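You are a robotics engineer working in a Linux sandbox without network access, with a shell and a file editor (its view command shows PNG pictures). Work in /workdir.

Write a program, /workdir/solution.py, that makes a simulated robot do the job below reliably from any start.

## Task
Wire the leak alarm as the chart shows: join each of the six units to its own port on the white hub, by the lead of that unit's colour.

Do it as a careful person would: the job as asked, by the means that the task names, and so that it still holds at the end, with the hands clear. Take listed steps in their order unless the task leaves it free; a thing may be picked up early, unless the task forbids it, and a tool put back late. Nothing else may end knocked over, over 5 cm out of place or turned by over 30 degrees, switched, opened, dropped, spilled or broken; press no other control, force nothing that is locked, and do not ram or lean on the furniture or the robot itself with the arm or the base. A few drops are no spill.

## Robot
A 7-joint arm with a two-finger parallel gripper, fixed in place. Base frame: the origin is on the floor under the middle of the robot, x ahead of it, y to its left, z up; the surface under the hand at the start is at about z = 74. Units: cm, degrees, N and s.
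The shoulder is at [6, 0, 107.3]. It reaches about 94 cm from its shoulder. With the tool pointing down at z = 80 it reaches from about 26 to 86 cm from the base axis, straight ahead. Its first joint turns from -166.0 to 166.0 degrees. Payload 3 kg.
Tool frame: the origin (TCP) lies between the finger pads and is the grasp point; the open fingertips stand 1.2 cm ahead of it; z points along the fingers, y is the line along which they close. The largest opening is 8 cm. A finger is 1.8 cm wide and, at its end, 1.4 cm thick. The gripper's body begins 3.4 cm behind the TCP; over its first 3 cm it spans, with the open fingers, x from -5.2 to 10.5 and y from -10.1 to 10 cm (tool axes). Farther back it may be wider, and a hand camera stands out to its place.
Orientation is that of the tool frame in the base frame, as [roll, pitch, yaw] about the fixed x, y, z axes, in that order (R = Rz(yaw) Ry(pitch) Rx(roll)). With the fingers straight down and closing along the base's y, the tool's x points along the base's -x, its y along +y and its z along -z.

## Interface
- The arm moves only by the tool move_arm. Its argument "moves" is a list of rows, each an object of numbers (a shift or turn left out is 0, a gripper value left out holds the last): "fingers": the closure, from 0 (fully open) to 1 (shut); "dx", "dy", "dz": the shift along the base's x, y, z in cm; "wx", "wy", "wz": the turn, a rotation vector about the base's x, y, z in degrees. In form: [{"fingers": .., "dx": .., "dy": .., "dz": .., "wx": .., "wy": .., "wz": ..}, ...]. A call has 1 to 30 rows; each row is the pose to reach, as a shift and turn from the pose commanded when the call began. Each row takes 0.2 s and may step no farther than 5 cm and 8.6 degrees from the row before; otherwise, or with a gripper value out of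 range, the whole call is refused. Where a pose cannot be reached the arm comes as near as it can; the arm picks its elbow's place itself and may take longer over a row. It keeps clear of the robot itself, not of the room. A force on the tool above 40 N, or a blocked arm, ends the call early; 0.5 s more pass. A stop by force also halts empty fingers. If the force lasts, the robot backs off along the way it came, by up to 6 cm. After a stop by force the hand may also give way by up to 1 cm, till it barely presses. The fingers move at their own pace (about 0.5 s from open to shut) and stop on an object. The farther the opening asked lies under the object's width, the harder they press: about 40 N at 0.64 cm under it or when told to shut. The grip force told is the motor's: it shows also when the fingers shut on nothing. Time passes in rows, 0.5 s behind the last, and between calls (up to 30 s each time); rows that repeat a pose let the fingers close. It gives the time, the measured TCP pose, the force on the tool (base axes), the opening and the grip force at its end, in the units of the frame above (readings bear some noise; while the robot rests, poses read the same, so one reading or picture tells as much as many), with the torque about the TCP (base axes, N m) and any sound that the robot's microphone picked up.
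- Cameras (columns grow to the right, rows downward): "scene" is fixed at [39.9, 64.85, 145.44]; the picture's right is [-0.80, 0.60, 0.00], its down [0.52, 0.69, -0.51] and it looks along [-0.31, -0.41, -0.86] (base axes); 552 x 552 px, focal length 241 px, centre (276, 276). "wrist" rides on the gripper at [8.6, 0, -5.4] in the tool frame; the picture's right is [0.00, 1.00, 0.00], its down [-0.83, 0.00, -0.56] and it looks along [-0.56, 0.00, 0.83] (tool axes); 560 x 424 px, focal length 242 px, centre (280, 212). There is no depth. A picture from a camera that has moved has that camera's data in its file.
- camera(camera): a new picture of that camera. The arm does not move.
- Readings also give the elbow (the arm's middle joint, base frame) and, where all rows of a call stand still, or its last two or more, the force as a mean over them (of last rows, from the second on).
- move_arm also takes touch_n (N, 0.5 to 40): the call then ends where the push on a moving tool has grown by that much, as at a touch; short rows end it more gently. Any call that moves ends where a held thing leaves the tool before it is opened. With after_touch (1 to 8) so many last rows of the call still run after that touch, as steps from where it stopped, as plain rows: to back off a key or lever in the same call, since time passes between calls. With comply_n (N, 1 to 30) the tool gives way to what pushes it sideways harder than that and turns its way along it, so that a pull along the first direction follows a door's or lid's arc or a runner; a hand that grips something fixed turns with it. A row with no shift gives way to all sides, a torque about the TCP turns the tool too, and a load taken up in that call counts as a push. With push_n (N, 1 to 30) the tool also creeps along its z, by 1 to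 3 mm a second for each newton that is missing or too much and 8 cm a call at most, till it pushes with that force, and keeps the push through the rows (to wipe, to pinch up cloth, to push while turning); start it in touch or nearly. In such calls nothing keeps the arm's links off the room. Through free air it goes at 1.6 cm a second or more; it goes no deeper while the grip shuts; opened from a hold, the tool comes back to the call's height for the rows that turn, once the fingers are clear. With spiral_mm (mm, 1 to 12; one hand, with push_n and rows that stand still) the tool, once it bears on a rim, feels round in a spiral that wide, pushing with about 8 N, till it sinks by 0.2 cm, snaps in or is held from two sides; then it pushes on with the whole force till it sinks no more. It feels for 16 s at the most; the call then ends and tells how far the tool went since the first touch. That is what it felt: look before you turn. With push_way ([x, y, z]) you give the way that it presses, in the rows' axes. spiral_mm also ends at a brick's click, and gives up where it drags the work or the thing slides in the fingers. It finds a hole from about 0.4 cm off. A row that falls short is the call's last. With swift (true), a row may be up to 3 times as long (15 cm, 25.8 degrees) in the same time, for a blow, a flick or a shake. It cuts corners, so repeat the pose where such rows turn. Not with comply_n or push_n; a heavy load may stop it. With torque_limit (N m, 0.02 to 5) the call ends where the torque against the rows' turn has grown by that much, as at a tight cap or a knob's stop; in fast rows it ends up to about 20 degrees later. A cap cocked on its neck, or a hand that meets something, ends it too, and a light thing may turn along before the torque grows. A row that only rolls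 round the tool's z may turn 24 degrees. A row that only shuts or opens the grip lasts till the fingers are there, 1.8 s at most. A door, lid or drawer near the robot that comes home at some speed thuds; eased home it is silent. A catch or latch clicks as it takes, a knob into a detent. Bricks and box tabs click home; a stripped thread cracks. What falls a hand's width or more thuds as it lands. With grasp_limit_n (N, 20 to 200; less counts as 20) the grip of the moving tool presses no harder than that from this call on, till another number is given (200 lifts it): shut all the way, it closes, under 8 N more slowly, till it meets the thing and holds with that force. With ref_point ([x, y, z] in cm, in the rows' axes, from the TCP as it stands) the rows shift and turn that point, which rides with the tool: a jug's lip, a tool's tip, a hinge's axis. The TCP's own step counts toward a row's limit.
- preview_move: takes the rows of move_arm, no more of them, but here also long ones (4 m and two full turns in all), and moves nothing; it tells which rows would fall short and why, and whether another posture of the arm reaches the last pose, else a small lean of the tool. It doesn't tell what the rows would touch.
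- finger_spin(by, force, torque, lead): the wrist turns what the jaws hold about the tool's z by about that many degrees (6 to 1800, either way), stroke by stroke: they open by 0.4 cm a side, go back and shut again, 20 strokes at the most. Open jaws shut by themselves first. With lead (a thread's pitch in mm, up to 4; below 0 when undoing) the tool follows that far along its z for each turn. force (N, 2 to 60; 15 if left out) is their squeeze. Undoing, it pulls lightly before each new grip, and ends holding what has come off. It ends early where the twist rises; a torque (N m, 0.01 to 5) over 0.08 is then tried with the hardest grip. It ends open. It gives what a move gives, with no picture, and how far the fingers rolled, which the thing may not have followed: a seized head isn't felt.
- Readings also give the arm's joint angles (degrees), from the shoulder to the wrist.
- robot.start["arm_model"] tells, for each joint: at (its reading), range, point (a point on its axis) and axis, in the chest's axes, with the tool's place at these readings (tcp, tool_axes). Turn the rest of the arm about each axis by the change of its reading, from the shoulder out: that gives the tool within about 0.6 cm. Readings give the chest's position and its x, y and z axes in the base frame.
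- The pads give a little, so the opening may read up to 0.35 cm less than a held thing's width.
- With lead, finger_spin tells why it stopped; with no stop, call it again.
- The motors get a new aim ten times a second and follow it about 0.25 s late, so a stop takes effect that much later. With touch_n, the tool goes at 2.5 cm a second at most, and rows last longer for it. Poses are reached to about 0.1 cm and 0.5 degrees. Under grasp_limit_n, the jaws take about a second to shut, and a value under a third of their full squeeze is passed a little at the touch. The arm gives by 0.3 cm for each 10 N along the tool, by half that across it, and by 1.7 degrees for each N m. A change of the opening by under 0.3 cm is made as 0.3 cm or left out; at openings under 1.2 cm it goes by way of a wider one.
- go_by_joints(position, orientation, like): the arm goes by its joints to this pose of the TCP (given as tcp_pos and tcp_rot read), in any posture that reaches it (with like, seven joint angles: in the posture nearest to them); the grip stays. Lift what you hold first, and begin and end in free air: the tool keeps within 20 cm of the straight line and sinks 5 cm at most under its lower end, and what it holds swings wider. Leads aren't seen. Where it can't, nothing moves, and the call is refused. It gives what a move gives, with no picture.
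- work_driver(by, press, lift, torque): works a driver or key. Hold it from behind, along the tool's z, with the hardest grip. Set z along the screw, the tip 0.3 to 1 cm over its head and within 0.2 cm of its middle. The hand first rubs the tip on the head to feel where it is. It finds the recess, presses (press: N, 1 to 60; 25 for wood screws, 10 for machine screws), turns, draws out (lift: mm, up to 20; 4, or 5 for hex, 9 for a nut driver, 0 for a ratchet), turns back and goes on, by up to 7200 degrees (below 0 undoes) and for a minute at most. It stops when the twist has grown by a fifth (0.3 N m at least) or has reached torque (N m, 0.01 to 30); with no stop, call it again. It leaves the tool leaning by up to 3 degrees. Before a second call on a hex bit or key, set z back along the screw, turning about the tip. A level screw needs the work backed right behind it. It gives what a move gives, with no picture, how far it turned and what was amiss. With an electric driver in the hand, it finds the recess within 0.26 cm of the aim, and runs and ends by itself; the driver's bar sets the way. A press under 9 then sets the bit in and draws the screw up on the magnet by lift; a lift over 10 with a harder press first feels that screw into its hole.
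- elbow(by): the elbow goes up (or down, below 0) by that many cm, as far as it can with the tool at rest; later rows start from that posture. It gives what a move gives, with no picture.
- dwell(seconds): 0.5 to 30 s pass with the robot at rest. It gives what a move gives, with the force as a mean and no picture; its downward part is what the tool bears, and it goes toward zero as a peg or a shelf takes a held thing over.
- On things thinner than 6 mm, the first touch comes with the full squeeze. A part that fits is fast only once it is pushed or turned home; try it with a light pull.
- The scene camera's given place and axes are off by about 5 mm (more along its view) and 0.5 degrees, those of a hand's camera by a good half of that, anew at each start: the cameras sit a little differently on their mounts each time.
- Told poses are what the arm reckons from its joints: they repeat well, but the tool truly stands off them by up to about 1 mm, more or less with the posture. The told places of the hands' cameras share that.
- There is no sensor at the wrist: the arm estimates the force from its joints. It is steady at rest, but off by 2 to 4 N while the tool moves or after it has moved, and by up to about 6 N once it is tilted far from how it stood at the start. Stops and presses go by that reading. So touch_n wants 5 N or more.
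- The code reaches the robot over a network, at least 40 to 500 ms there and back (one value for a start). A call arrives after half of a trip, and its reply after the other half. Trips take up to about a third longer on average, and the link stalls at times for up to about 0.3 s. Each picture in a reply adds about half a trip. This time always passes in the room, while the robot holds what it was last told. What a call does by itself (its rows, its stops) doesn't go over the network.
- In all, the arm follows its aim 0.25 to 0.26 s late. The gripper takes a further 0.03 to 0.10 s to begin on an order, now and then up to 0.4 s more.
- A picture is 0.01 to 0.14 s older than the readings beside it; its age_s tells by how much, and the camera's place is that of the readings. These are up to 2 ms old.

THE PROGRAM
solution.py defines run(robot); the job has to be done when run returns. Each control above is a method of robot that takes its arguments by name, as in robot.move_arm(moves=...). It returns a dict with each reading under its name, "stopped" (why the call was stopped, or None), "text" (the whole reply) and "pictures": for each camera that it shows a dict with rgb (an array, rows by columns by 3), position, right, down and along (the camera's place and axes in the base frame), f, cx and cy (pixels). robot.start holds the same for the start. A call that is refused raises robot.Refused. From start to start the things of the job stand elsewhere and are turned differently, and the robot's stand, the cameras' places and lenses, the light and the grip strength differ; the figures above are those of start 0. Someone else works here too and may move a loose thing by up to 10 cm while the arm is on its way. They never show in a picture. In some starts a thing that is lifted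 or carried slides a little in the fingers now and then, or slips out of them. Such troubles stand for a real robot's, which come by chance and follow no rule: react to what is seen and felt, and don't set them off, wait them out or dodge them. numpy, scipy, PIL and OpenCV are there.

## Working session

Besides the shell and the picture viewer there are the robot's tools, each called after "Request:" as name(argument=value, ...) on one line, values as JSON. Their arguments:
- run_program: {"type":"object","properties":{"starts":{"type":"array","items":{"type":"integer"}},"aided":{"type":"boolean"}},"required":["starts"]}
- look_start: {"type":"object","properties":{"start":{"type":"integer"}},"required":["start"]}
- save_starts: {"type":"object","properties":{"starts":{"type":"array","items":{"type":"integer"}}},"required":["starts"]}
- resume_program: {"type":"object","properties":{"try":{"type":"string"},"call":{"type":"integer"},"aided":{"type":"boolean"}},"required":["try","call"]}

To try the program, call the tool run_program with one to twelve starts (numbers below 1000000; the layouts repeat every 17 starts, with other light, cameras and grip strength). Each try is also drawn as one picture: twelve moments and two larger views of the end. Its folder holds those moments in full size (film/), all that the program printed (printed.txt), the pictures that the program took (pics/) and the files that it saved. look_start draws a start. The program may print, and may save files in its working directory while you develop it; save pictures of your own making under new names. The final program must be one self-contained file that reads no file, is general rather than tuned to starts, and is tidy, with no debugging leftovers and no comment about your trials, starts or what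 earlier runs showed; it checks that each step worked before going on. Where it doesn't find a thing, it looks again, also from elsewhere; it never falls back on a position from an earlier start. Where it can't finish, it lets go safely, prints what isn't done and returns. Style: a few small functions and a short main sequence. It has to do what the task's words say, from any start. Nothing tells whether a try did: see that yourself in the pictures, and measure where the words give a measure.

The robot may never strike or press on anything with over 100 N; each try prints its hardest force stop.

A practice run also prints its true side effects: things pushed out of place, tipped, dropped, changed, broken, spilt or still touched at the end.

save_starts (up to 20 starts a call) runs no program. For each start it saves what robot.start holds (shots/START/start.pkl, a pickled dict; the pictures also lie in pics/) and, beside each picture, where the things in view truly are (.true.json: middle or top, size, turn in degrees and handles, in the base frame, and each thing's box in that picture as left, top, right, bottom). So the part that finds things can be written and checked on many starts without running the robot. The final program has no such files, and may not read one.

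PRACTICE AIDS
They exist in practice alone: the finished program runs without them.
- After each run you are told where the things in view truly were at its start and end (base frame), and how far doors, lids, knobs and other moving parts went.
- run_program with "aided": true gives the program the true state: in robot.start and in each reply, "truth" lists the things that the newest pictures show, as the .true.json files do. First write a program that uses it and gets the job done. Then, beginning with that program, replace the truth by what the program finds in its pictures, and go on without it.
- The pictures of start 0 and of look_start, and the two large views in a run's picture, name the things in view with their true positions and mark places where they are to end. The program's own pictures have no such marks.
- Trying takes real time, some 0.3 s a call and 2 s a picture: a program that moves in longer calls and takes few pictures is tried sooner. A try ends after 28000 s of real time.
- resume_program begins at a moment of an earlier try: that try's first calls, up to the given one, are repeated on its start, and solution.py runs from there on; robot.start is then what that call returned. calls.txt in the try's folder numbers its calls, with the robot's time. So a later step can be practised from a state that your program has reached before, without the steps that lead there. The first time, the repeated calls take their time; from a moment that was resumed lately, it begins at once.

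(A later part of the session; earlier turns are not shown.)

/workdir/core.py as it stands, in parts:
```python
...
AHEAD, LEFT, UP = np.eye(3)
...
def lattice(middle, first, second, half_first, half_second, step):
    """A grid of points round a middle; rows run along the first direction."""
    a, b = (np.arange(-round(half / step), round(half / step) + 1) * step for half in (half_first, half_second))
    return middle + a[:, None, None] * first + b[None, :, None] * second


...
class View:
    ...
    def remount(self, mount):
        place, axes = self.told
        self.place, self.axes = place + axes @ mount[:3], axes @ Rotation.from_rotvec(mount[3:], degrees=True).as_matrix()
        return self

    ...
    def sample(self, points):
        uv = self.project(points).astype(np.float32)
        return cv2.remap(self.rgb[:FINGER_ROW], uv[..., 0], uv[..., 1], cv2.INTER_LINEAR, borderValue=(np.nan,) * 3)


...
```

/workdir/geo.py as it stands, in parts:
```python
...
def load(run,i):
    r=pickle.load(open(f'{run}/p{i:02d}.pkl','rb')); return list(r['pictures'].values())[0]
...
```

```bash
cd /workdir; cat runs/008_start8/log.txt; echo; cat runs/008_start1/log.txt
cat > dat.py <<'E'
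import pickle,glob,numpy as np,cv2,sys
from core import *
np.set_printoptions(precision=2,suppress=True,linewidth=200)
def rec(run,i): return pickle.load(open(f'runs/{run}/p{i:03d}.pkl','rb'))
def view(r):
    pic=dict(r['pic']);pic['rgb']=cv2.imdecode(pic['rgb'],1)
    v=View(pic,r['origin'],Rotation.from_quat(r['turn'])).remount(r['mount']);v.raw=pic['rgb'][:,:,::-1].copy();v.rec=r
    return v
def recs(run): return [pickle.load(open(f,'rb')) for f in sorted(glob.glob(f'runs/{run}/p[0-9][0-9][0-9].pkl'))]
def u8(im): return np.nan_to_num(im*150).clip(0,255).astype(np.uint8)[:,:,::-1]
COL=dict(red=(0,0,255),yellow=(0,220,255),green=(0,180,0),blue=(255,90,0),purple=(200,0,160),black=(0,0,0))
def shares_img(sh):
    im=np.full(sh['red'].shape+(3,),255.)
    for k,s in sh.items(): im=im*(1-s[...,None])+s[...,None]*np.array(COL[k])
    return im.astype(np.uint8)
def label(im,t):
    im=np.ascontiguousarray(im);cv2.putText(im,str(t),(4,16),0,.55,(255,0,255),2);return im
def tile(ims,c,out='v/a.png'):
    ims=list(ims)
    while len(ims)%c: ims.append(ims[0]*0)
    cv2.imwrite(out,np.vstack([np.hstack(ims[i:i+c]) for i in range(0,len(ims),c)]))
def surveys(run,step=.2):
    R=recs(run);idx=[i for i,r in enumerate(R) if r['tag'].startswith('survey')];out=[]
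    for k in range(0,len(idx)-2,3):
        V=[view(R[i]) for i in idx[k:k+3]]
        g=lattice(-15*AHEAD+.5*UP,AHEAD,LEFT,22,56,step)
        L=np.array([v.sample(g) for v in V]);d=np.array([np.linalg.norm(g-v.place,axis=2) for v in V])+1e3*np.isnan(L[...,0])
        out.append(label(u8(np.take_along_axis(L,d.argmin(0)[None,...,None],0)[0])[::-1,::-1],f'{run[4:]} p{idx[k]}'))
    return out
E
cat > sv.py <<'E'
from dat import *
tile(sum((surveys(r) for r in sys.argv[1:]),[]),3)
E
cat > pv.py <<'E'
from dat import *
run=sys.argv[1];sc=float(sys.argv[3])
tile([label(cv2.resize(view(rec(run,int(i))).raw[::-1,::-1],None,fx=sc,fy=sc,interpolation=cv2.INTER_AREA),i) for i in sys.argv[4:]],int(sys.argv[2]))
E
python3 sv.py 008_start8 008_start1
```

```text
[c14 p7 15s] [ 0.    0.07 -0.24 -0.08  0.41  0.15] {'yellow': array([ 0.  , 14.98,  4.85]), 'green': array([ 0.  , 22.5 ,  4.85]), 'blue': array([ 0.  , 29.98,  4.85]), 'red': array([  0.  , -15.02,   4.85]), 'purple': array([  0.  , -22.54,   4.81]), 'black': array([  0.  , -30.1 ,   4.81])}
[c22 p11 30s] top <yellow [ -5.31 -36.72   1.73] h39 p1> 0.04 <yellow [ -7.81 -33.17   0.57] h39 p0> <yellow [ -5.05 -36.64   0.57] h39 p0>
[c24 p12 33s] two <yellow [ -5.05 -36.76   0.75] h39 p2> 0.02
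[c27 p12 37s] grip 1.08 32.50 [ -5.64 -37.28   1.59] None
[c37 p16 51s] hang [-10.02  20.94  37.04] <yellow [-16.1    1.64   0.97] h-153 p-21> <yellow [-10.    20.98  35.57] h-1 p-40>
[c40 p17 58s] low [-8.95 14.93  6.98] <yellow [-8.1  14.97  5.97] h-0 p0>
[c46 p19 75s]   . run the tool went since the first touch: [1.13, 1.22, 0.18] heard: snap
[c46 p19 75s] insert yellow [-0.68  0.04  0.05] [0.99 0.11 0.24] [-9.11, -9.02, -1.01]
[c55 p23 86s] B <yellow [-13.65   2.7    0.6 ] h-60 p0>
[c57 p24 90s] top <yellow [-13.94   2.82   1.27] h-59 p-1> 0.06 <yellow [-13.63   2.5    0.87] h119 p6> <yellow [-1.53 15.02  4.77] h-0 p0>
[c59 p25 94s] two <yellow [-13.9    2.87   0.93] h-61 p7> 0.05
[c62 p25 98s] grip 1.08 32.20 [-14.3    3.56   1.57] None
[c69 p27 114s]   . run the tool went since the first touch: [0.47, 0.52, 0.2] heard: snap
[c69 p27 114s] insert yellow [-0.71  0.01 -0.11] [-0.02  0.03  0.09] [-5.93, -7.56, -1.19]
[c80 p32 130s] top <purple [-13.18  15.52   1.06] h-3 p2> 0.06 <purple [-13.02  15.61   0.57] h-4 p0> <purple [-13.38  11.15   0.57] h-4 p0>
[c82 p33 132s] two <purple [-13.02  15.5    0.41] h-4 p8> 0.10
[c85 p33 137s] grip 1.08 31.70 [-13.78  15.47   1.76] stopped in row 4: the force on the tool changed by as much as was asked; the commanded pose now lies on the row's line, as far along as the tool got
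[c95 p37 150s] hang [ -9.99 -28.48  37.02] <purple [-10.21 -28.45  35.67] h-2 p-41> <purple [-16.27  -7.18   1.17] h-149 p-25>
[c98 p38 156s] low [ -8.96 -22.52   6.99] <purple [ -8.21 -22.51   5.77] h-0 p-1>
[c104 p40 179s]   . run the tool went since the first touch: [0.32, 0.23, 0.24]
[c104 p40 179s] insert purple [-0.67  0.07 -0.06] [-0.23 -0.01  0.19] [-5.23, -5.37, -1.43]
[c113 p44 191s] B <purple [-19.8   -8.25   0.6 ] h100 p0> <purple [-15.75 -21.9    0.6 ] h20 p0>
[c115 p45 194s] top <purple [-19.88  -8.27   1.02] h101 p-4> 0.06 <purple [ -1.99 -22.52   4.97] h-0 p-4> <purple [-19.98  -8.15   0.97] h102 p0>
[c117 p46 199s] two <purple [-19.87  -8.27   0.97] h103 p3> 0.11
[c120 p46 203s] grip 1.12 31.70 [-19.66  -9.02   1.52] None
[c127 p48 222s]   . run the tool went since the first touch: [0.31, 0.35, 0.04] heard: snap
[c127 p48 222s] insert purple [-0.68  0.01 -0.  ] [-0.19  0.06  0.05] [-5.91, -6.3, 0.31]

[c14 p7 17s] [ 0.07  0.14  0.14  0.16 -0.05 -0.22] {'yellow': array([ 0.  , 14.98,  4.81]), 'green': array([ 0.  , 22.46,  4.81]), 'blue': array([ 0.  , 29.98,  4.81]), 'red': array([  0.  , -14.98,   4.81]), 'purple': array([  0.  , -22.5 ,   4.81]), 'black': array([  0.  , -30.02,   4.81])}
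[c22 p11 31s] top <yellow [-10.88 -31.06   1.66] h32 p0> 0.06 <yellow [-12.76 -27.24   0.62] h32 p0> <yellow [-10.43 -30.99   0.62] h32 p0>
[c24 p12 34s] two <yellow [-10.6  -31.1    0.72] h33 p3> 0.04
[c27 p12 39s] grip 1.07 34.50 [-11.3  -31.55   1.62] None
[c37 p16 54s] hang [-10.    20.99  37.03] <yellow [-15.87   0.92   1.32] h-146 p-24> <yellow [-9.79 20.95 35.42] h-0 p-40>
[c40 p17 61s] low [-8.97 14.97  7.01] <yellow [-18.46   1.49   0.62] h-106 p0> <yellow [-7.89 14.94  6.02] h1 p0>
[c46 p19 78s]   . run the tool went since the first touch: [0.51, 0.6, 0.18] heard: snap
[c46 p19 78s] insert yellow [-0.68  0.1   0.08] [0.1  0.17 0.22] [-7.59, -7.19, 0.87]
[c55 p23 90s] B <yellow [-18.45   1.5    0.6 ] h-110 p0>
[c57 p24 94s] top <yellow [-18.58   1.43   1.14] h-104 p-4> 0.06 <yellow [-18.46   1.49   0.62] h-106 p0> <yellow [-1.38 15.08  4.82] h-1 p0>
[c59 p25 100s] two <yellow [-18.47   1.51   0.6 ] h-105 p-2> 0.09
[c62 p25 104s] grip 1.11 35.30 [-18.27   2.31   1.57] None
[c69 p27 124s]   . run the tool went since the first touch: [0.34, 0.25, 0.02] heard: snap
[c69 p27 124s] insert yellow [-0.36  0.12 -0.06] [ 0.13  0.06 -0.02] [-6.19, -6.47, 1.56]
[c80 p32 142s] top <purple [-12.06  21.06   0.85] h-27 p0> 0.07 <purple [-11.95  21.07   0.62] h-27 p0> <purple [-12.94  16.41   0.62] h-24 p0>
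[c82 p33 146s] two <purple [-12.04  21.06   0.59] h-28 p6> 0.09
[c85 p33 150s] grip 1.11 34.60 [-12.82  21.43   1.55] None
[c95 p37 165s] hang [-10.05 -28.5   37.07] <purple [ -9.86 -28.54  35.92] h4 p-40> <purple [-12.24 -20.22   2.42] h90 p-75>
[c98 p38 172s] low [ -8.94 -22.44   6.96] <purple [ -8.02 -22.47   6.12] h-0 p0> <purple [-12.38 -22.63   0.92] h88 p7>
[c104 p40 186s]   . run the tool went since the first touch: [0.3, 0.28, 0.02] heard: snap
[c104 p40 186s] insert purple [-0.42  0.07 -0.02] [0.04 0.05 0.01] [-6.08, -6.76, 1.39]
[c113 p44 199s] B <purple [-11.7 -21.9   0.6] h120 p0>
[c115 p45 204s] top <purple [-11.79 -22.24   0.94] h119 p-10> 0.06 <purple [ -1.37 -22.47   4.92] h1 p-3> <purple [-11.77 -22.14   1.02] h120 p3>
[c117 p46 210s] two <purple [-11.77 -22.22   1.03] h123 p4> 0.11
[c120 p46 214s] grip 1.11 34.60 [-11.33 -22.78   1.92] stopped in row 4: the force on the tool changed by as much as was asked; the commanded pose now lies on the row's line, as far along as the tool got
[c127 p48 244s]   . run the tool went since the first touch: [0.17, 0.11, 0.37]
[c127 p48 244s] insert purple [-0.69  0.02 -0.1 ] [-0.5  -0.02  0.29] [-5.72, -4.93, 0.84]
```

View /workdir/v/a.png

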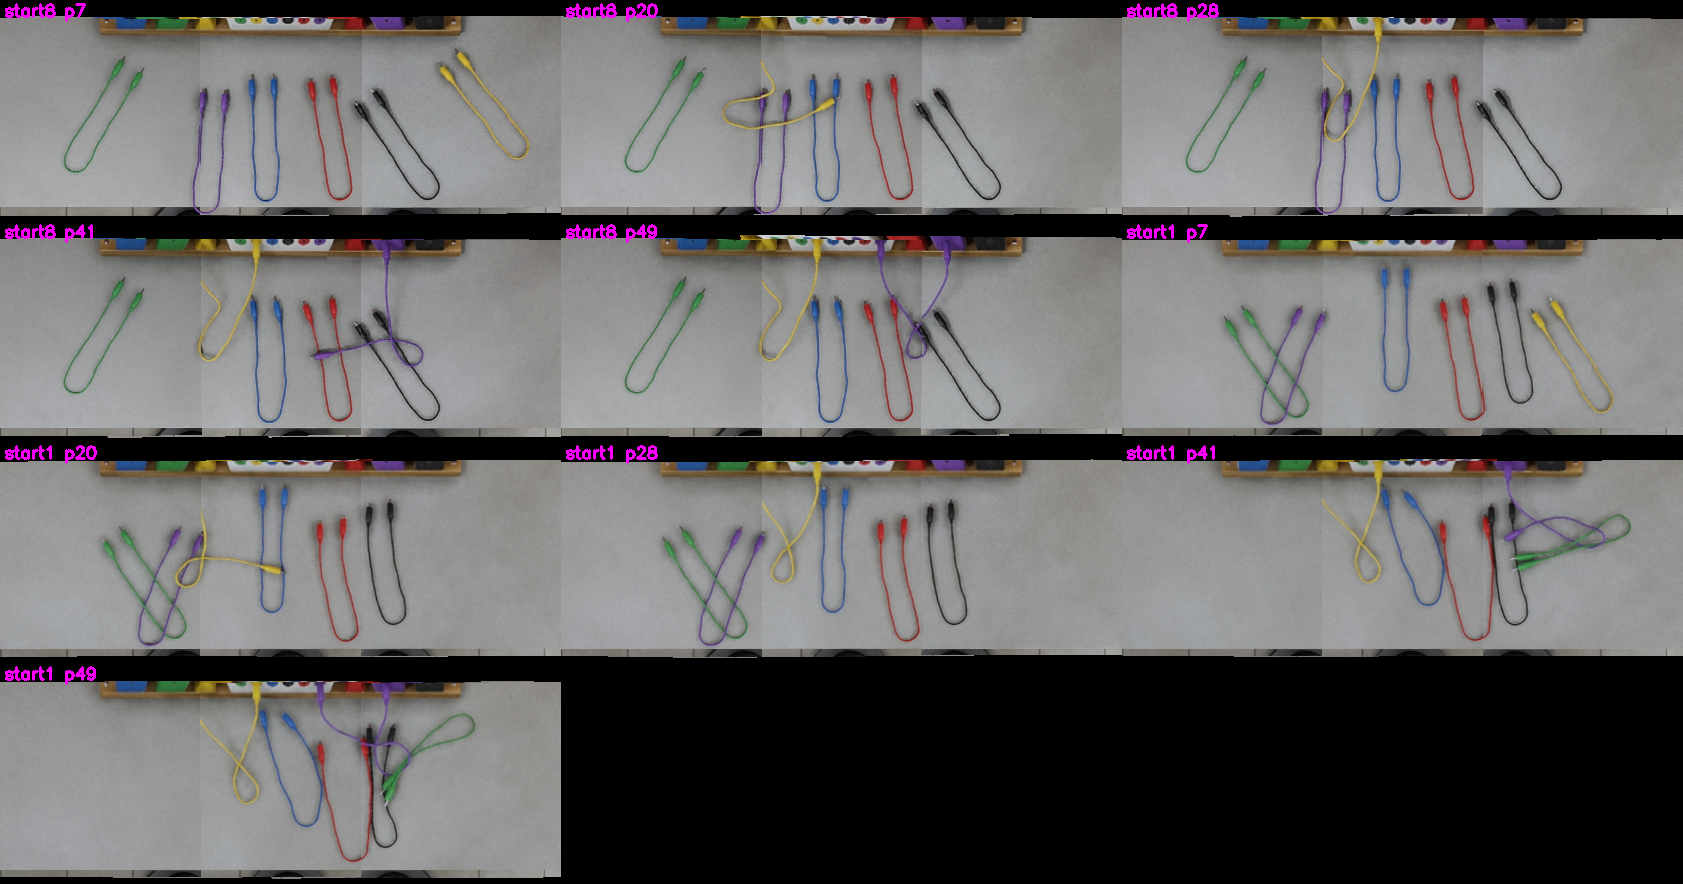

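```bash
cd /workdir && cat core.py
```

```text
import itertools
from typing import NamedTuple

import cv2
import numpy as np
from scipy import ndimage
from scipy.optimize import least_squares
from scipy.spatial.transform import Rotation

TINTS = {"red": (0, 0.81), "yellow": (50, 0.78), "green": (130, 0.56), "blue": (217, 0.77), "purple": (270, 0.57)}
COLOURS = [*TINTS, "black"]
TABLE, PORT_HEIGHT, PORT_PITCH, RING_RADIUS = 74.0, 4.85, 2.8, 1.05
PLUG_RADIUS, PLUG_FRONT = 0.6, 1.45
PLUG_PARTS = [[(1.45, 0.55), (1.35, 0.6), (-1.3, 0.6), (-1.5, 0.45)], [(-1.5, 0.42), (-2.45, 0.28)], [(-2.45, 0.19), (-3.5, 0.19)]]
PIN = dict(red=0.9, purple=0.9, black=0.9, yellow=1.4, green=1.4, blue=1.4)
TILT, SAFE_HEIGHT = 25, 14
FINGER_ROW = 272
AHEAD, LEFT, UP = np.eye(3)


def way(heading, pitch=0.0):
    h, p = np.radians([heading, pitch])
    return np.array([np.cos(h) * np.cos(p), np.sin(h) * np.cos(p), np.sin(p)])


def bearing(vector):
    return np.degrees(np.arctan2(vector[1], vector[0]))


def wrap(angle):
    return (angle + 180) % 360 - 180


def ramp(value, zero, one):
    return np.clip((value - zero) / (one - zero), 0, 1)


def attitude(heading, tilt, roll=0.0):
    return Rotation.from_euler("ZXY", [heading, roll, 180 - tilt], degrees=True)


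def lattice(middle, first, second, half_first, half_second, step):
    """A grid of points round a middle; rows run along the first direction."""
    a, b = (np.arange(-round(half / step), round(half / step) + 1) * step for half in (half_first, half_second))
    return middle + a[:, None, None] * first + b[None, :, None] * second


class Plug(NamedTuple):
    colour: str
    middle: np.ndarray
    heading: float
    pitch: float = 0.0

    def along(self, distance):
        return self.middle + distance * way(self.heading, self.pitch)


class View:
    def __init__(self, picture, origin=np.zeros(3), turn=Rotation.identity()):
        axes = np.column_stack([picture[k] for k in ("right", "down", "along")])
        self.told = turn.inv().apply(picture["position"] - origin), turn.inv().as_matrix() @ axes
        self.place, self.axes = self.told
        self.f, self.centre = picture["f"], np.array([picture["cx"], picture["cy"]]) - 0.5
        rgb = picture["rgb"].astype(np.float32)
        pixels = rgb[:FINGER_ROW].reshape(-1, 3)
        grey = pixels[pixels.min(axis=1) >= 0.7 * pixels.max(axis=1)]
        self.rgb = rgb / np.median(grey, axis=0)

    def remount(self, mount):
        place, axes = self.told
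        self.place, self.axes = place + axes @ mount[:3], axes @ Rotation.from_rotvec(mount[3:], degrees=True).as_matrix()
        return self

    def project(self, points):
        local = (points - self.place) @ self.axes
        return self.centre + self.f * local[..., :2] / np.maximum(local[..., 2:], 0.1)

    def cast(self, pixel, height):
        ray = self.axes @ np.r_[(pixel - self.centre) / self.f, 1]
        return self.place + ray * (height - self.place[2]) / ray[2]

    def sample(self, points):
        uv = self.project(points).astype(np.float32)
        return cv2.remap(self.rgb[:FINGER_ROW], uv[..., 0], uv[..., 1], cv2.INTER_LINEAR, borderValue=(np.nan,) * 3)


def paint(rgb):
    """How much of each lead colour every pixel holds, from 0 to 1."""
    rgb = cv2.GaussianBlur(np.nan_to_num(rgb, nan=1.0), (0, 0), 0.6)
    hue, saturation, value = cv2.split(cv2.cvtColor(rgb, cv2.COLOR_RGB2HSV))
    chroma = saturation * value
    shares = {name: ramp(saturation / full, 0.2, 0.8) * ramp(chroma, 0.06, 0.14) * ramp(abs(wrap(hue - h)), 32, 20)
              for name, (h, full) in TINTS.items()}
    shares["black"] = ramp(value, 0.7, 0.35) * ramp(chroma, 0.16, 0.08)
    return shares


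def spot_ports(view):
    """Six blobs of six colours in a row at the ports' pitch, left to right, or None."""
    blobs = []
    for name, share in paint(view.rgb).items():
        _, _, stats, middles = cv2.connectedComponentsWithStats((share > 0.4).astype(np.uint8))
        for (_, _, w, h, area), middle in zip(stats[1:], middles[1:]):
            point = view.cast(middle, TABLE + PORT_HEIGHT)
            scale = (point - view.place) @ view.axes[:, 2] / view.f
            if scale > 0 and 0.5 < area * scale**2 < 6 and max(w, h) * scale < 4:
                blobs.append((name, point))
    best, found = 0.6, None
    points = np.array([point for _, point in blobs])
    for left, right in itertools.permutations(points, 2):
        if abs(np.linalg.norm(right - left) / PORT_PITCH - 5) < 0.5 and np.cross(right - view.place, left - view.place)[2] > 0:
            gaps = np.linalg.norm(np.linspace(left, right, 6)[:, None] - points, axis=2)
            row = dict(blobs[i] for i in gaps.argmin(axis=1))
            if len(row) == 6 and gaps.min(axis=1).max() < best:
                best, found = gaps.min(axis=1).max(), row
    return found


def ring_pixel(view, middle, heading):
    """Pixel of the middle of the coloured ring that lies near this point, or None."""
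    for _ in range(4):
        grid = lattice(middle, UP, way(heading + 90), 1.4, 1.4, 0.04)
        pale, radius = view.sample(grid).min(axis=2), np.linalg.norm(grid - middle, axis=2)
        if np.isnan(pale).any():
            return None
        white, dark = np.percentile(pale[radius > 1.2], 70), np.median(pale[radius < 0.8])
        ink = np.clip(2 * (white - pale) / max(white - dark, 0.01) - 0.5, 0, 1) * (radius < 1.35)
        ink[radius < 0.5] = 1
        middle = np.tensordot(ink, grid, 2) / ink.sum()
    return view.project(middle) if abs(ink.sum() * 0.04**2 / (np.pi * RING_RADIUS**2) - 1) < 0.25 else None


def fit_hub(views):
    """The hub's middle and heading, fitted together with the error of the camera's mount."""
    def port(x, k):
        return x[:3] + (2.5 - k) * PORT_PITCH * way(x[3] + 90)

    def misfit(x):
        return np.concatenate([v.remount(x[4:]).project(port(x, k)) - pixel for v, k, pixel in seen] + [1.5 * x[4:]])

    x = np.r_[PORT_HEIGHT * UP, np.zeros(7)]
    for _ in range(3):
        seen = [(v, k, ring_pixel(v.remount(x[4:]), port(x, k), x[3])) for v in views for k in range(6)]
        seen = [sight for sight in seen if sight[2] is not None]
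        x = least_squares(misfit, x, loss="soft_l1").x
    return x[:3], x[3], x[4:]


def spot_units(view, side):
    """The sockets on one side of the hub: silver rims with one colour all round them."""
    step = 0.04
    grid = lattice(PORT_HEIGHT * UP + 22.5 * side * LEFT, UP, LEFT, 1.4, 11.5, step)
    rgb = np.nan_to_num(view.sample(grid))
    radius = np.linalg.norm(lattice(0, UP, LEFT, 1, 1, step), axis=2)
    rim, near, around = ((radius > a) & (radius < b) for a, b in ((0.22, 0.4), (-1, 0.7), (0.55, 1)))
    match = cv2.filter2D(rgb.min(axis=2), -1, rim / rim.sum() - near / near.sum())
    match -= cv2.filter2D(rgb.max(axis=2), -1, (radius < 0.2) / (radius < 0.2).sum() - near / near.sum())
    found = {}
    for name, share in paint(rgb).items():
        score = match * (cv2.erode(share, around.astype(np.uint8)) > 0.4) * (abs(grid[..., 2] - PORT_HEIGHT) < 0.4)
        if score.max() > 0.03:
            found[name] = score.max(), grid[np.unravel_index(score.argmax(), score.shape)]
    return found


class Chart:
    """The table seen from straight above, pieced together from views."""

    def __init__(self, views, middle, half_depth, half_width, step):
        self.step, self.grid = step, lattice(middle * [1, 1, 0] + 0.5 * UP, AHEAD, LEFT, half_depth, half_width, step)
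        layers = np.array([v.sample(self.grid) for v in views])
        ranges = np.array([np.linalg.norm(self.grid - v.place, axis=2) for v in views]) + 1e3 * np.isnan(layers[..., 0])
        self.rgb = np.take_along_axis(layers, ranges.argmin(axis=0)[None, ..., None], 0)[0]
        x, y = self.grid[..., 0], self.grid[..., 1]
        self.rgb[(x > -0.6) & (abs(y) < 38)] = np.nan
        value = np.nan_to_num(self.rgb.max(axis=2), nan=1.0)
        light = ndimage.uniform_filter(ndimage.grey_closing(ndimage.uniform_filter(value, 3), int(3 / step)), int(3 / step))
        self.shares = paint(self.rgb / np.clip(light, 0.5, 1.1)[..., None])

    def plugs(self, colour):
        """Up to two plugs of this colour, the clearest first."""
        offsets = lattice(0, AHEAD, LEFT, 3.6, 3.6, self.step)
        scores = []
        headings = np.arange(-180, 180, 10)
        for heading in headings:
            t, s = offsets @ way(heading), abs(offsets @ way(heading + 90))
            body, tail = (abs(t) < 1.35) & (s < 0.55), (t < -1.5) & (t > -3.2) & (s < 0.25)
            flanks, nose = (abs(t) < 1.4) & (s > 0.8) & (s < 1.3), (t > 1.7) & (t < 3) & (s < 0.4)
            kernel = body / body.sum() + 0.25 * tail / tail.sum() - 0.6 * flanks / flanks.sum() - 0.25 * nose / nose.sum()
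            scores.append(cv2.filter2D(self.shares[colour], -1, kernel, borderType=cv2.BORDER_CONSTANT))
        best, score, found = np.argmax(scores, axis=0), np.max(scores, axis=0), []
        while len(found) < 2 and score.max() > 0.68:
            cell = np.unravel_index(score.argmax(), score.shape)
            found.append(Plug(colour, self.grid[cell] + 0.1 * UP, headings[best[cell]]))
            offset = self.grid - self.grid[cell]
            score[(abs(offset @ way(found[-1].heading)) < 3.4) & (abs(offset @ way(found[-1].heading + 90)) < 1)] = 0
        return found


def outline(view, plug, part):
    """The convex outline, in pixels, of one part of a plug."""
    side = way(plug.heading + 90)
    top = np.cross(way(plug.heading, plug.pitch), side)
    angles = np.linspace(0, 2 * np.pi, 24, endpoint=False)[:, None]
    points = np.vstack([plug.along(t) + r * (np.cos(angles) * side + np.sin(angles) * top) for t, r in part])
    return cv2.convexHull(view.project(points).astype(np.float32))[:, 0]


def fit_plug(views, plug):
    """Fit a lying plug's outline to these views; also gives the worst view's share of misfit."""
    crops = []
    for view in views:
        corners = np.vstack([outline(view, plug, part) for part in PLUG_PARTS])
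        low = np.clip(corners.min(axis=0) - 14, 0, np.array([view.rgb.shape[1], FINGER_ROW]) - 8).astype(int)
        high = np.clip(corners.max(axis=0) + 14, low + 8, [view.rgb.shape[1], FINGER_ROW]).astype(int)
        shares = paint(view.rgb[low[1]:high[1], low[0]:high[0]])
        hidden = sum(shares[c] for c in TINTS if c != plug.colour)
        crops.append((view, low, shares[plug.colour], 1 - 0.8 * np.minimum(hidden, 1)))

    def drawn(view, low, shape, plug):
        canvas = np.zeros((4 * shape[0], 4 * shape[1]), np.float32)
        for part in PLUG_PARTS:
            cv2.fillConvexPoly(canvas, ((outline(view, plug, part) - low) * 64 + 24).astype(np.int32), 1, shift=4)
        return cv2.resize(canvas, shape[::-1], interpolation=cv2.INTER_AREA)

    def placed(x):
        return Plug(plug.colour, plug.middle + x[:3], plug.heading + 20 * x[3], plug.pitch + 20 * x[4])

    def misfit(x, blur):
        parts = [cv2.GaussianBlur((drawn(v, low, share.shape, placed(x)) - share) * weight, (0, 0), blur) for v, low, share, weight in crops]
        return np.concatenate([p.ravel() for p in parts] + [[3 * (placed(x).middle[2] - PLUG_RADIUS), placed(x).pitch / 6]])

    x = np.zeros(5)
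    for blur in (4, 3, 2, 1, 1, 1):
        slopes = np.array([misfit(x + d, blur) - misfit(x - d, blur) for d in 0.04 * np.eye(5)]) / 0.08
        x -= np.clip(np.linalg.solve(slopes @ slopes.T + np.eye(5), slopes @ misfit(x, blur)), -0.4, 0.4)
    masks = [drawn(v, low, share.shape, placed(x)) * weight for v, low, share, weight in crops]
    return placed(x), max(1 - (mask * crop[2]).sum() / (mask.sum() + 1e-6) for mask, crop in zip(masks, crops))


class Pose(NamedTuple):
    place: np.ndarray
    heading: float = 0.0
    tilt: float = TILT

    def shifted(self, shift):
        return self._replace(place=self.place + shift)


class Arm:
    """The robot, worked in a frame that can be moved onto the board."""

    def __init__(self, robot):
        self.robot, self.reading = robot, robot.start
        self.origin, self.turn, self.mount = np.zeros(3), Rotation.identity(), np.zeros(6)
        self.shoulder = np.array([6.0, 0, 0])

    def reframe(self, origin, heading):
        turn = Rotation.from_euler("z", heading, degrees=True)
        self.shoulder = turn.inv().apply(self.shoulder - origin)
        self.origin, self.turn = self.origin + self.turn.apply(origin), self.turn * turn

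    @property
    def rotation(self):
        return self.turn.inv() * Rotation.from_euler("xyz", self.reading["tcp_rot"], degrees=True)

    @property
    def pose(self):
        heading, _, pitch = self.rotation.as_euler("ZXY", degrees=True)
        return Pose(self.turn.inv().apply(self.reading["tcp_pos"] - self.origin), heading, wrap(180 - pitch))

    def flatten(self, pose):
        """A pose as five numbers, with the heading that lies within the wrist's range."""
        middle = bearing(pose.place - self.shoulder) + 45
        return np.r_[pose.place, middle + wrap(pose.heading - middle), pose.tilt]

    def move(self, *poses, opening=None, pace=4.0, **options):
        """Go through the poses; gives why the arm stopped early, or None."""
        path = [self.flatten(self.pose)]
        for goal in map(self.flatten, poses):
            step = goal - path[-1]
            count = int(max(np.linalg.norm(step[:3]) / pace, np.linalg.norm(step[3:]) / 7)) + 1
            path += list(np.linspace(path[-1], goal, count + 1)[1:])
        path = path[1:] + path[-1:]
        grip = {} if opening is None else {"fingers": 1 - opening / 8}
        for first in range(0, len(path), 30):
            rows = []
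            for point in path[first:first + 30]:
                shift = self.turn.apply(point[:3] - self.pose.place)
                twist = self.turn.apply((attitude(*point[3:]) * self.rotation.inv()).as_rotvec(degrees=True))
                rows.append(dict(zip(("dx", "dy", "dz", "wx", "wy", "wz"), np.r_[shift, twist].tolist()), **grip))
            self.reading = self.robot.move_arm(moves=rows, **options)
            if self.reading["stopped"]:
                break
        return self.reading["stopped"]

    def travel(self, pose, height=SAFE_HEIGHT, **options):
        """Up, across and down, so as to pass over the board and the cords."""
        here = self.pose
        over = [p.shifted(max(height - p.place[2], 0) * UP) for p in (here, pose)]
        return self.move(*over, pose, **options)

    def grip(self, opening):
        self.reading = self.robot.move_arm(moves=[{"fingers": 1 - opening / 8}] * 3)
        return self.reading["gripper_width"]

    def look(self):
        return View(self.robot.camera(camera="wrist")["pictures"]["wrist"], self.origin, self.turn).remount(self.mount)


def find_board(arm):
    """Move the arm's frame onto the hub and give the places of the ports and of the units' sockets."""
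    start = bearing(arm.pose.place - arm.shoulder)
    ports = spot_ports(View(arm.robot.start["pictures"]["wrist"]))
    for heading in np.clip(start + np.sign(start) * np.array([-20, 20, -60, 60, -100, 0, -40]), -110, 110):
        if ports:
            break
        arm.move(Pose(arm.shoulder + 38 * way(heading) + (TABLE + 31) * UP, heading, 15))
        ports = spot_ports(arm.look())
    row = np.array(list(ports.values()))
    arm.reframe(row.mean(axis=0) - PORT_HEIGHT * UP, bearing(row[0] - row[-1]) - 90)
    views = []
    for x, y, z, heading, tilt in ((-12, 0, 18, 0, 0), (-9, 10, 13, -30, 20), (-7, 22, 12, 0, 25), (-8, 0, 9, 0, 25), (-7, -22, 12, 0, 25), (-9, -10, 13, 30, 20), (-5, 0, 15, 0, 0)):
        arm.move(Pose(np.array([x, y, z]), heading, tilt))
        views.append(arm.look())
    middle, heading, arm.mount = fit_hub(views)
    turn = Rotation.from_euler("z", heading, degrees=True)
    arm.reframe(middle - PORT_HEIGHT * UP, heading)
    for view in views:
        view.told = turn.inv().apply(view.told[0] - middle + PORT_HEIGHT * UP), turn.inv().as_matrix() @ view.told[1]
    ports = {colour: PORT_HEIGHT * UP + (2.5 - k) * PORT_PITCH * LEFT for k, colour in enumerate(ports)}
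    units = {c: p for k, side in ((2, 1), (4, -1)) for c, (_, p) in spot_units(views[k].remount(arm.mount), side).items()}
    return ports, units


def survey(arm):
    views = []
    for y in sorted((-32, 0, 32), reverse=bool(arm.pose.place[1] > 0)):
        pose = Pose(np.array([-16, y, 30]), 0, -12)
        arm.travel(pose)
        views.append(arm.look())
    return Chart(views, -15 * AHEAD, 19, 60, 0.15)
```

```bash
cd /workdir && cat exp2.py dev.py dat.py sv.py pv.py && ls runs shots | head -100
```

```text
def pick(arm, plug):
    arm.travel(Pose(plug.middle*[1,1,0]+3*AHEAD+14*UP,0,0),opening=2.4)
    top=arm.look()
    c=Chart([top],plug.middle,7,7,.08).plugs(plug.colour)
    plug=min(c,key=lambda p:np.linalg.norm(p.middle-plug.middle))
    plug,m=fit_plug([top],plug); log('top',plug,m,*true_plugs(arm,plug.colour))
    def gp(plug): return Pose(plug.along(-.8)*[1,1,0]+(1.47+.08)*UP,plug.heading,TILT)
    arm.move(gp(plug).shifted(12.5*UP),gp(plug).shifted(4*UP))
    plug,m=fit_plug([top,arm.look()],plug); log('two',plug,m)
    st=arm.move(gp(plug).shifted(1.2*UP))
    st=arm.move(gp(plug),touch_n=8,pace=.5)
    w=arm.grip(0); log('grip',w,arm.reading['finger_force'],arm.pose.place,st)
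    return way(plug.heading)@(plug.middle-arm.pose.place),plug.middle[2]-arm.pose.place[2]

def insert(arm,colour,hold,socket):
    fwd,dz=hold
    seat=Pose(socket-(fwd+PLUG_FRONT)*AHEAD-dz*UP)
    arm.move(Pose(np.array([-9,socket[1],6.5]),0,0));arm.look()
    arm.move(seat.shifted(-(PIN[colour]+1)*AHEAD));arm.look()
    st=arm.move(seat,touch_n=7,pace=.3);p0=arm.pose.place-seat.place
    arm.reading=arm.robot.move_arm(moves=[{}]*3,push_n=30,push_way=arm.turn.apply(AHEAD).tolist(),spiral_mm=5)
    log('insert',colour,p0,arm.pose.place-seat.place,arm.reading.get('mean force'))
    arm.grip(1.55)
    arm.move(arm.pose.shifted(2.5*UP-1*AHEAD));arm.look()

def run(robot):
    arm=Arm(robot)
    ports,units=find_board(arm)
    log(arm.mount,units)
    ch=survey(arm)
    for colour in ('yellow','purple'):
        side=np.sign(units[colour][1])
        P=ch.plugs(colour)
        A=min(P,key=lambda p:side*(p.middle@way(P[0].heading+90)))
        hold=pick(arm,A)
        for dz in (15,10,10):
            arm.move(arm.pose.shifted(dz*UP),pace=3);arm.look()
        tgt=np.array([-10,units[colour][1]+side*6,37])
        arm.move(Pose(tgt),pace=3); arm.robot.dwell(seconds=1)
        arm.move(Pose(tgt,0,-15),pace=3);arm.look();log('hang',arm.pose.place,*true_plugs(arm,colour))
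        arm.move(Pose(tgt),pace=3)
        arm.move(Pose(tgt-15*UP),Pose(np.array([-9,units[colour][1],7])),pace=2);arm.look();log('low',arm.pose.place,*true_plugs(arm,colour))
        insert(arm,colour,hold,units[colour])
        ch=survey(arm)
        P=ch.plugs(colour); log('B',*P)
        hold=pick(arm,P[0])
        arm.move(arm.pose.shifted(8*UP),Pose(np.array([-9,ports[colour][1],9.5])),pace=2)
        insert(arm,colour,hold,ports[colour])
        ch=survey(arm)


# ---- development wrapper ----
import pickle as _pickle, sys as _sys
class _Logged:
    def __init__(s, robot):
        s._r = robot; s.start = robot.start; s.Refused = robot.Refused; s.n = 0; s.calls = 0; s.last = robot.start; s.truth = None
    def __getattr__(s, name):
        def call(**kw):
            r = getattr(s._r, name)(**kw); s.calls += 1
            if name == 'camera':
                s.truth = r.get('truth')
                f = _sys._getframe(1); arm = f.f_locals.get('self'); tag = '/'.join(x.f_code.co_name for x in (f.f_back, f.f_back.f_back))
                pic = dict(r['pictures']['wrist']); pic['rgb'] = cv2.imencode('.png', pic['rgb'])[1]
                _pickle.dump(dict(pic=pic, truth=r.get('truth'), call=s.calls, tag=tag, origin=arm.origin, turn=arm.turn.as_quat(), mount=arm.mount, shoulder=arm.shoulder,
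                                  state={k: v for k, v in s.last.items() if k not in ('pictures', 'truth')}), open(f'p{s.n:03d}.pkl', 'wb'))
                s.n += 1
            elif 'tcp_pos' in r:
                s.last = r
                odd = [l for l in r['text'].split('\n') if l.startswith(('heard', 'the tool went', 'stopped', 'row ', 'fell', 'short')) or ':' not in l]
                odd = [l[:110] for l in odd if 'changed by as much' not in l and 'sank and bears' not in l]
                if odd: log('  .', _sys._getframe(2).f_code.co_name, *odd)
            return r
        return call
_R = None
def log(*a):
    with open('log.txt', 'a') as f, np.printoptions(precision=2, suppress=True):
        print(f'[c{_R.calls} p{_R.n} {_R.last["clock"]:.0f}s]', *[f'{x:.2f}' if isinstance(x, (float, np.floating)) else (f'<{x.colour} {x.middle} h{x.heading:.0f} p{x.pitch:.0f}>' if isinstance(x, Plug) else x) for x in a], file=f)
def true_plugs(arm, colour):
    out = []
    for t in _R.truth or []:
        if t['name'] == colour + ' plug':
            h = t.get('yaw', 0) + 90 - arm.turn.as_euler('ZYX', degrees=True)[0]
            out.append(Plug(colour, arm.turn.inv().apply(np.array(t['centre']) - arm.origin) - way(h) * (0.2 if PIN[colour] > 1 else -0.05), wrap(h), t.get('tilt', 90) - 90))
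    return out
_run = run
def run(robot):
    global _R
    _R = _Logged(robot)
    try:
        _run(_R)
    except Exception:
        import traceback; log(traceback.format_exc()); raise
import pickle,glob,numpy as np,cv2,sys
from core import *
np.set_printoptions(precision=2,suppress=True,linewidth=200)
def rec(run,i): return pickle.load(open(f'runs/{run}/p{i:03d}.pkl','rb'))
def view(r):
    pic=dict(r['pic']);pic['rgb']=cv2.imdecode(pic['rgb'],1)
    v=View(pic,r['origin'],Rotation.from_quat(r['turn'])).remount(r['mount']);v.raw=pic['rgb'][:,:,::-1].copy();v.rec=r
    return v
def recs(run): return [pickle.load(open(f,'rb')) for f in sorted(glob.glob(f'runs/{run}/p[0-9][0-9][0-9].pkl'))]
def u8(im): return np.nan_to_num(im*150).clip(0,255).astype(np.uint8)[:,:,::-1]
COL=dict(red=(0,0,255),yellow=(0,220,255),green=(0,180,0),blue=(255,90,0),purple=(200,0,160),black=(0,0,0))
def shares_img(sh):
    im=np.full(sh['red'].shape+(3,),255.)
    for k,s in sh.items(): im=im*(1-s[...,None])+s[...,None]*np.array(COL[k])
    return im.astype(np.uint8)
def label(im,t):
    im=np.ascontiguousarray(im);cv2.putText(im,str(t),(4,16),0,.55,(255,0,255),2);return im
def tile(ims,c,out='v/a.png'):
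    ims=list(ims)
    while len(ims)%c: ims.append(ims[0]*0)
    cv2.imwrite(out,np.vstack([np.hstack(ims[i:i+c]) for i in range(0,len(ims),c)]))
def surveys(run,step=.2):
    R=recs(run);idx=[i for i,r in enumerate(R) if r['tag'].startswith('survey')];out=[]
    for k in range(0,len(idx)-2,3):
        V=[view(R[i]) for i in idx[k:k+3]]
        g=lattice(-15*AHEAD+.5*UP,AHEAD,LEFT,22,56,step)
        L=np.array([v.sample(g) for v in V]);d=np.array([np.linalg.norm(g-v.place,axis=2) for v in V])+1e3*np.isnan(L[...,0])
        out.append(label(u8(np.take_along_axis(L,d.argmin(0)[None,...,None],0)[0])[::-1,::-1],f'{run[4:]} p{idx[k]}'))
    return out
from dat import *
tile(sum((surveys(r) for r in sys.argv[1:]),[]),3)
from dat import *
run=sys.argv[1];sc=float(sys.argv[3])
tile([label(cv2.resize(view(rec(run,int(i))).raw[::-1,::-1],None,fx=sc,fy=sc,interpolation=cv2.INTER_AREA),i) for i in sys.argv[4:]],int(sys.argv[2]))
runs:
002_start0
003_start0
004_start0
005_start16
007_start0
007_start18
007_start2
007_start20
007_start22
007_start24
007_start4
007_start6
007_start8
008_start1
008_start8

shots:
0
1
10
11
12
13
14
15
16
17
18
19
2
20
21
22
23
24
25
26
27
28
29
3
30
31
32
33
34
35
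36
4
5
6
7
8
9
```

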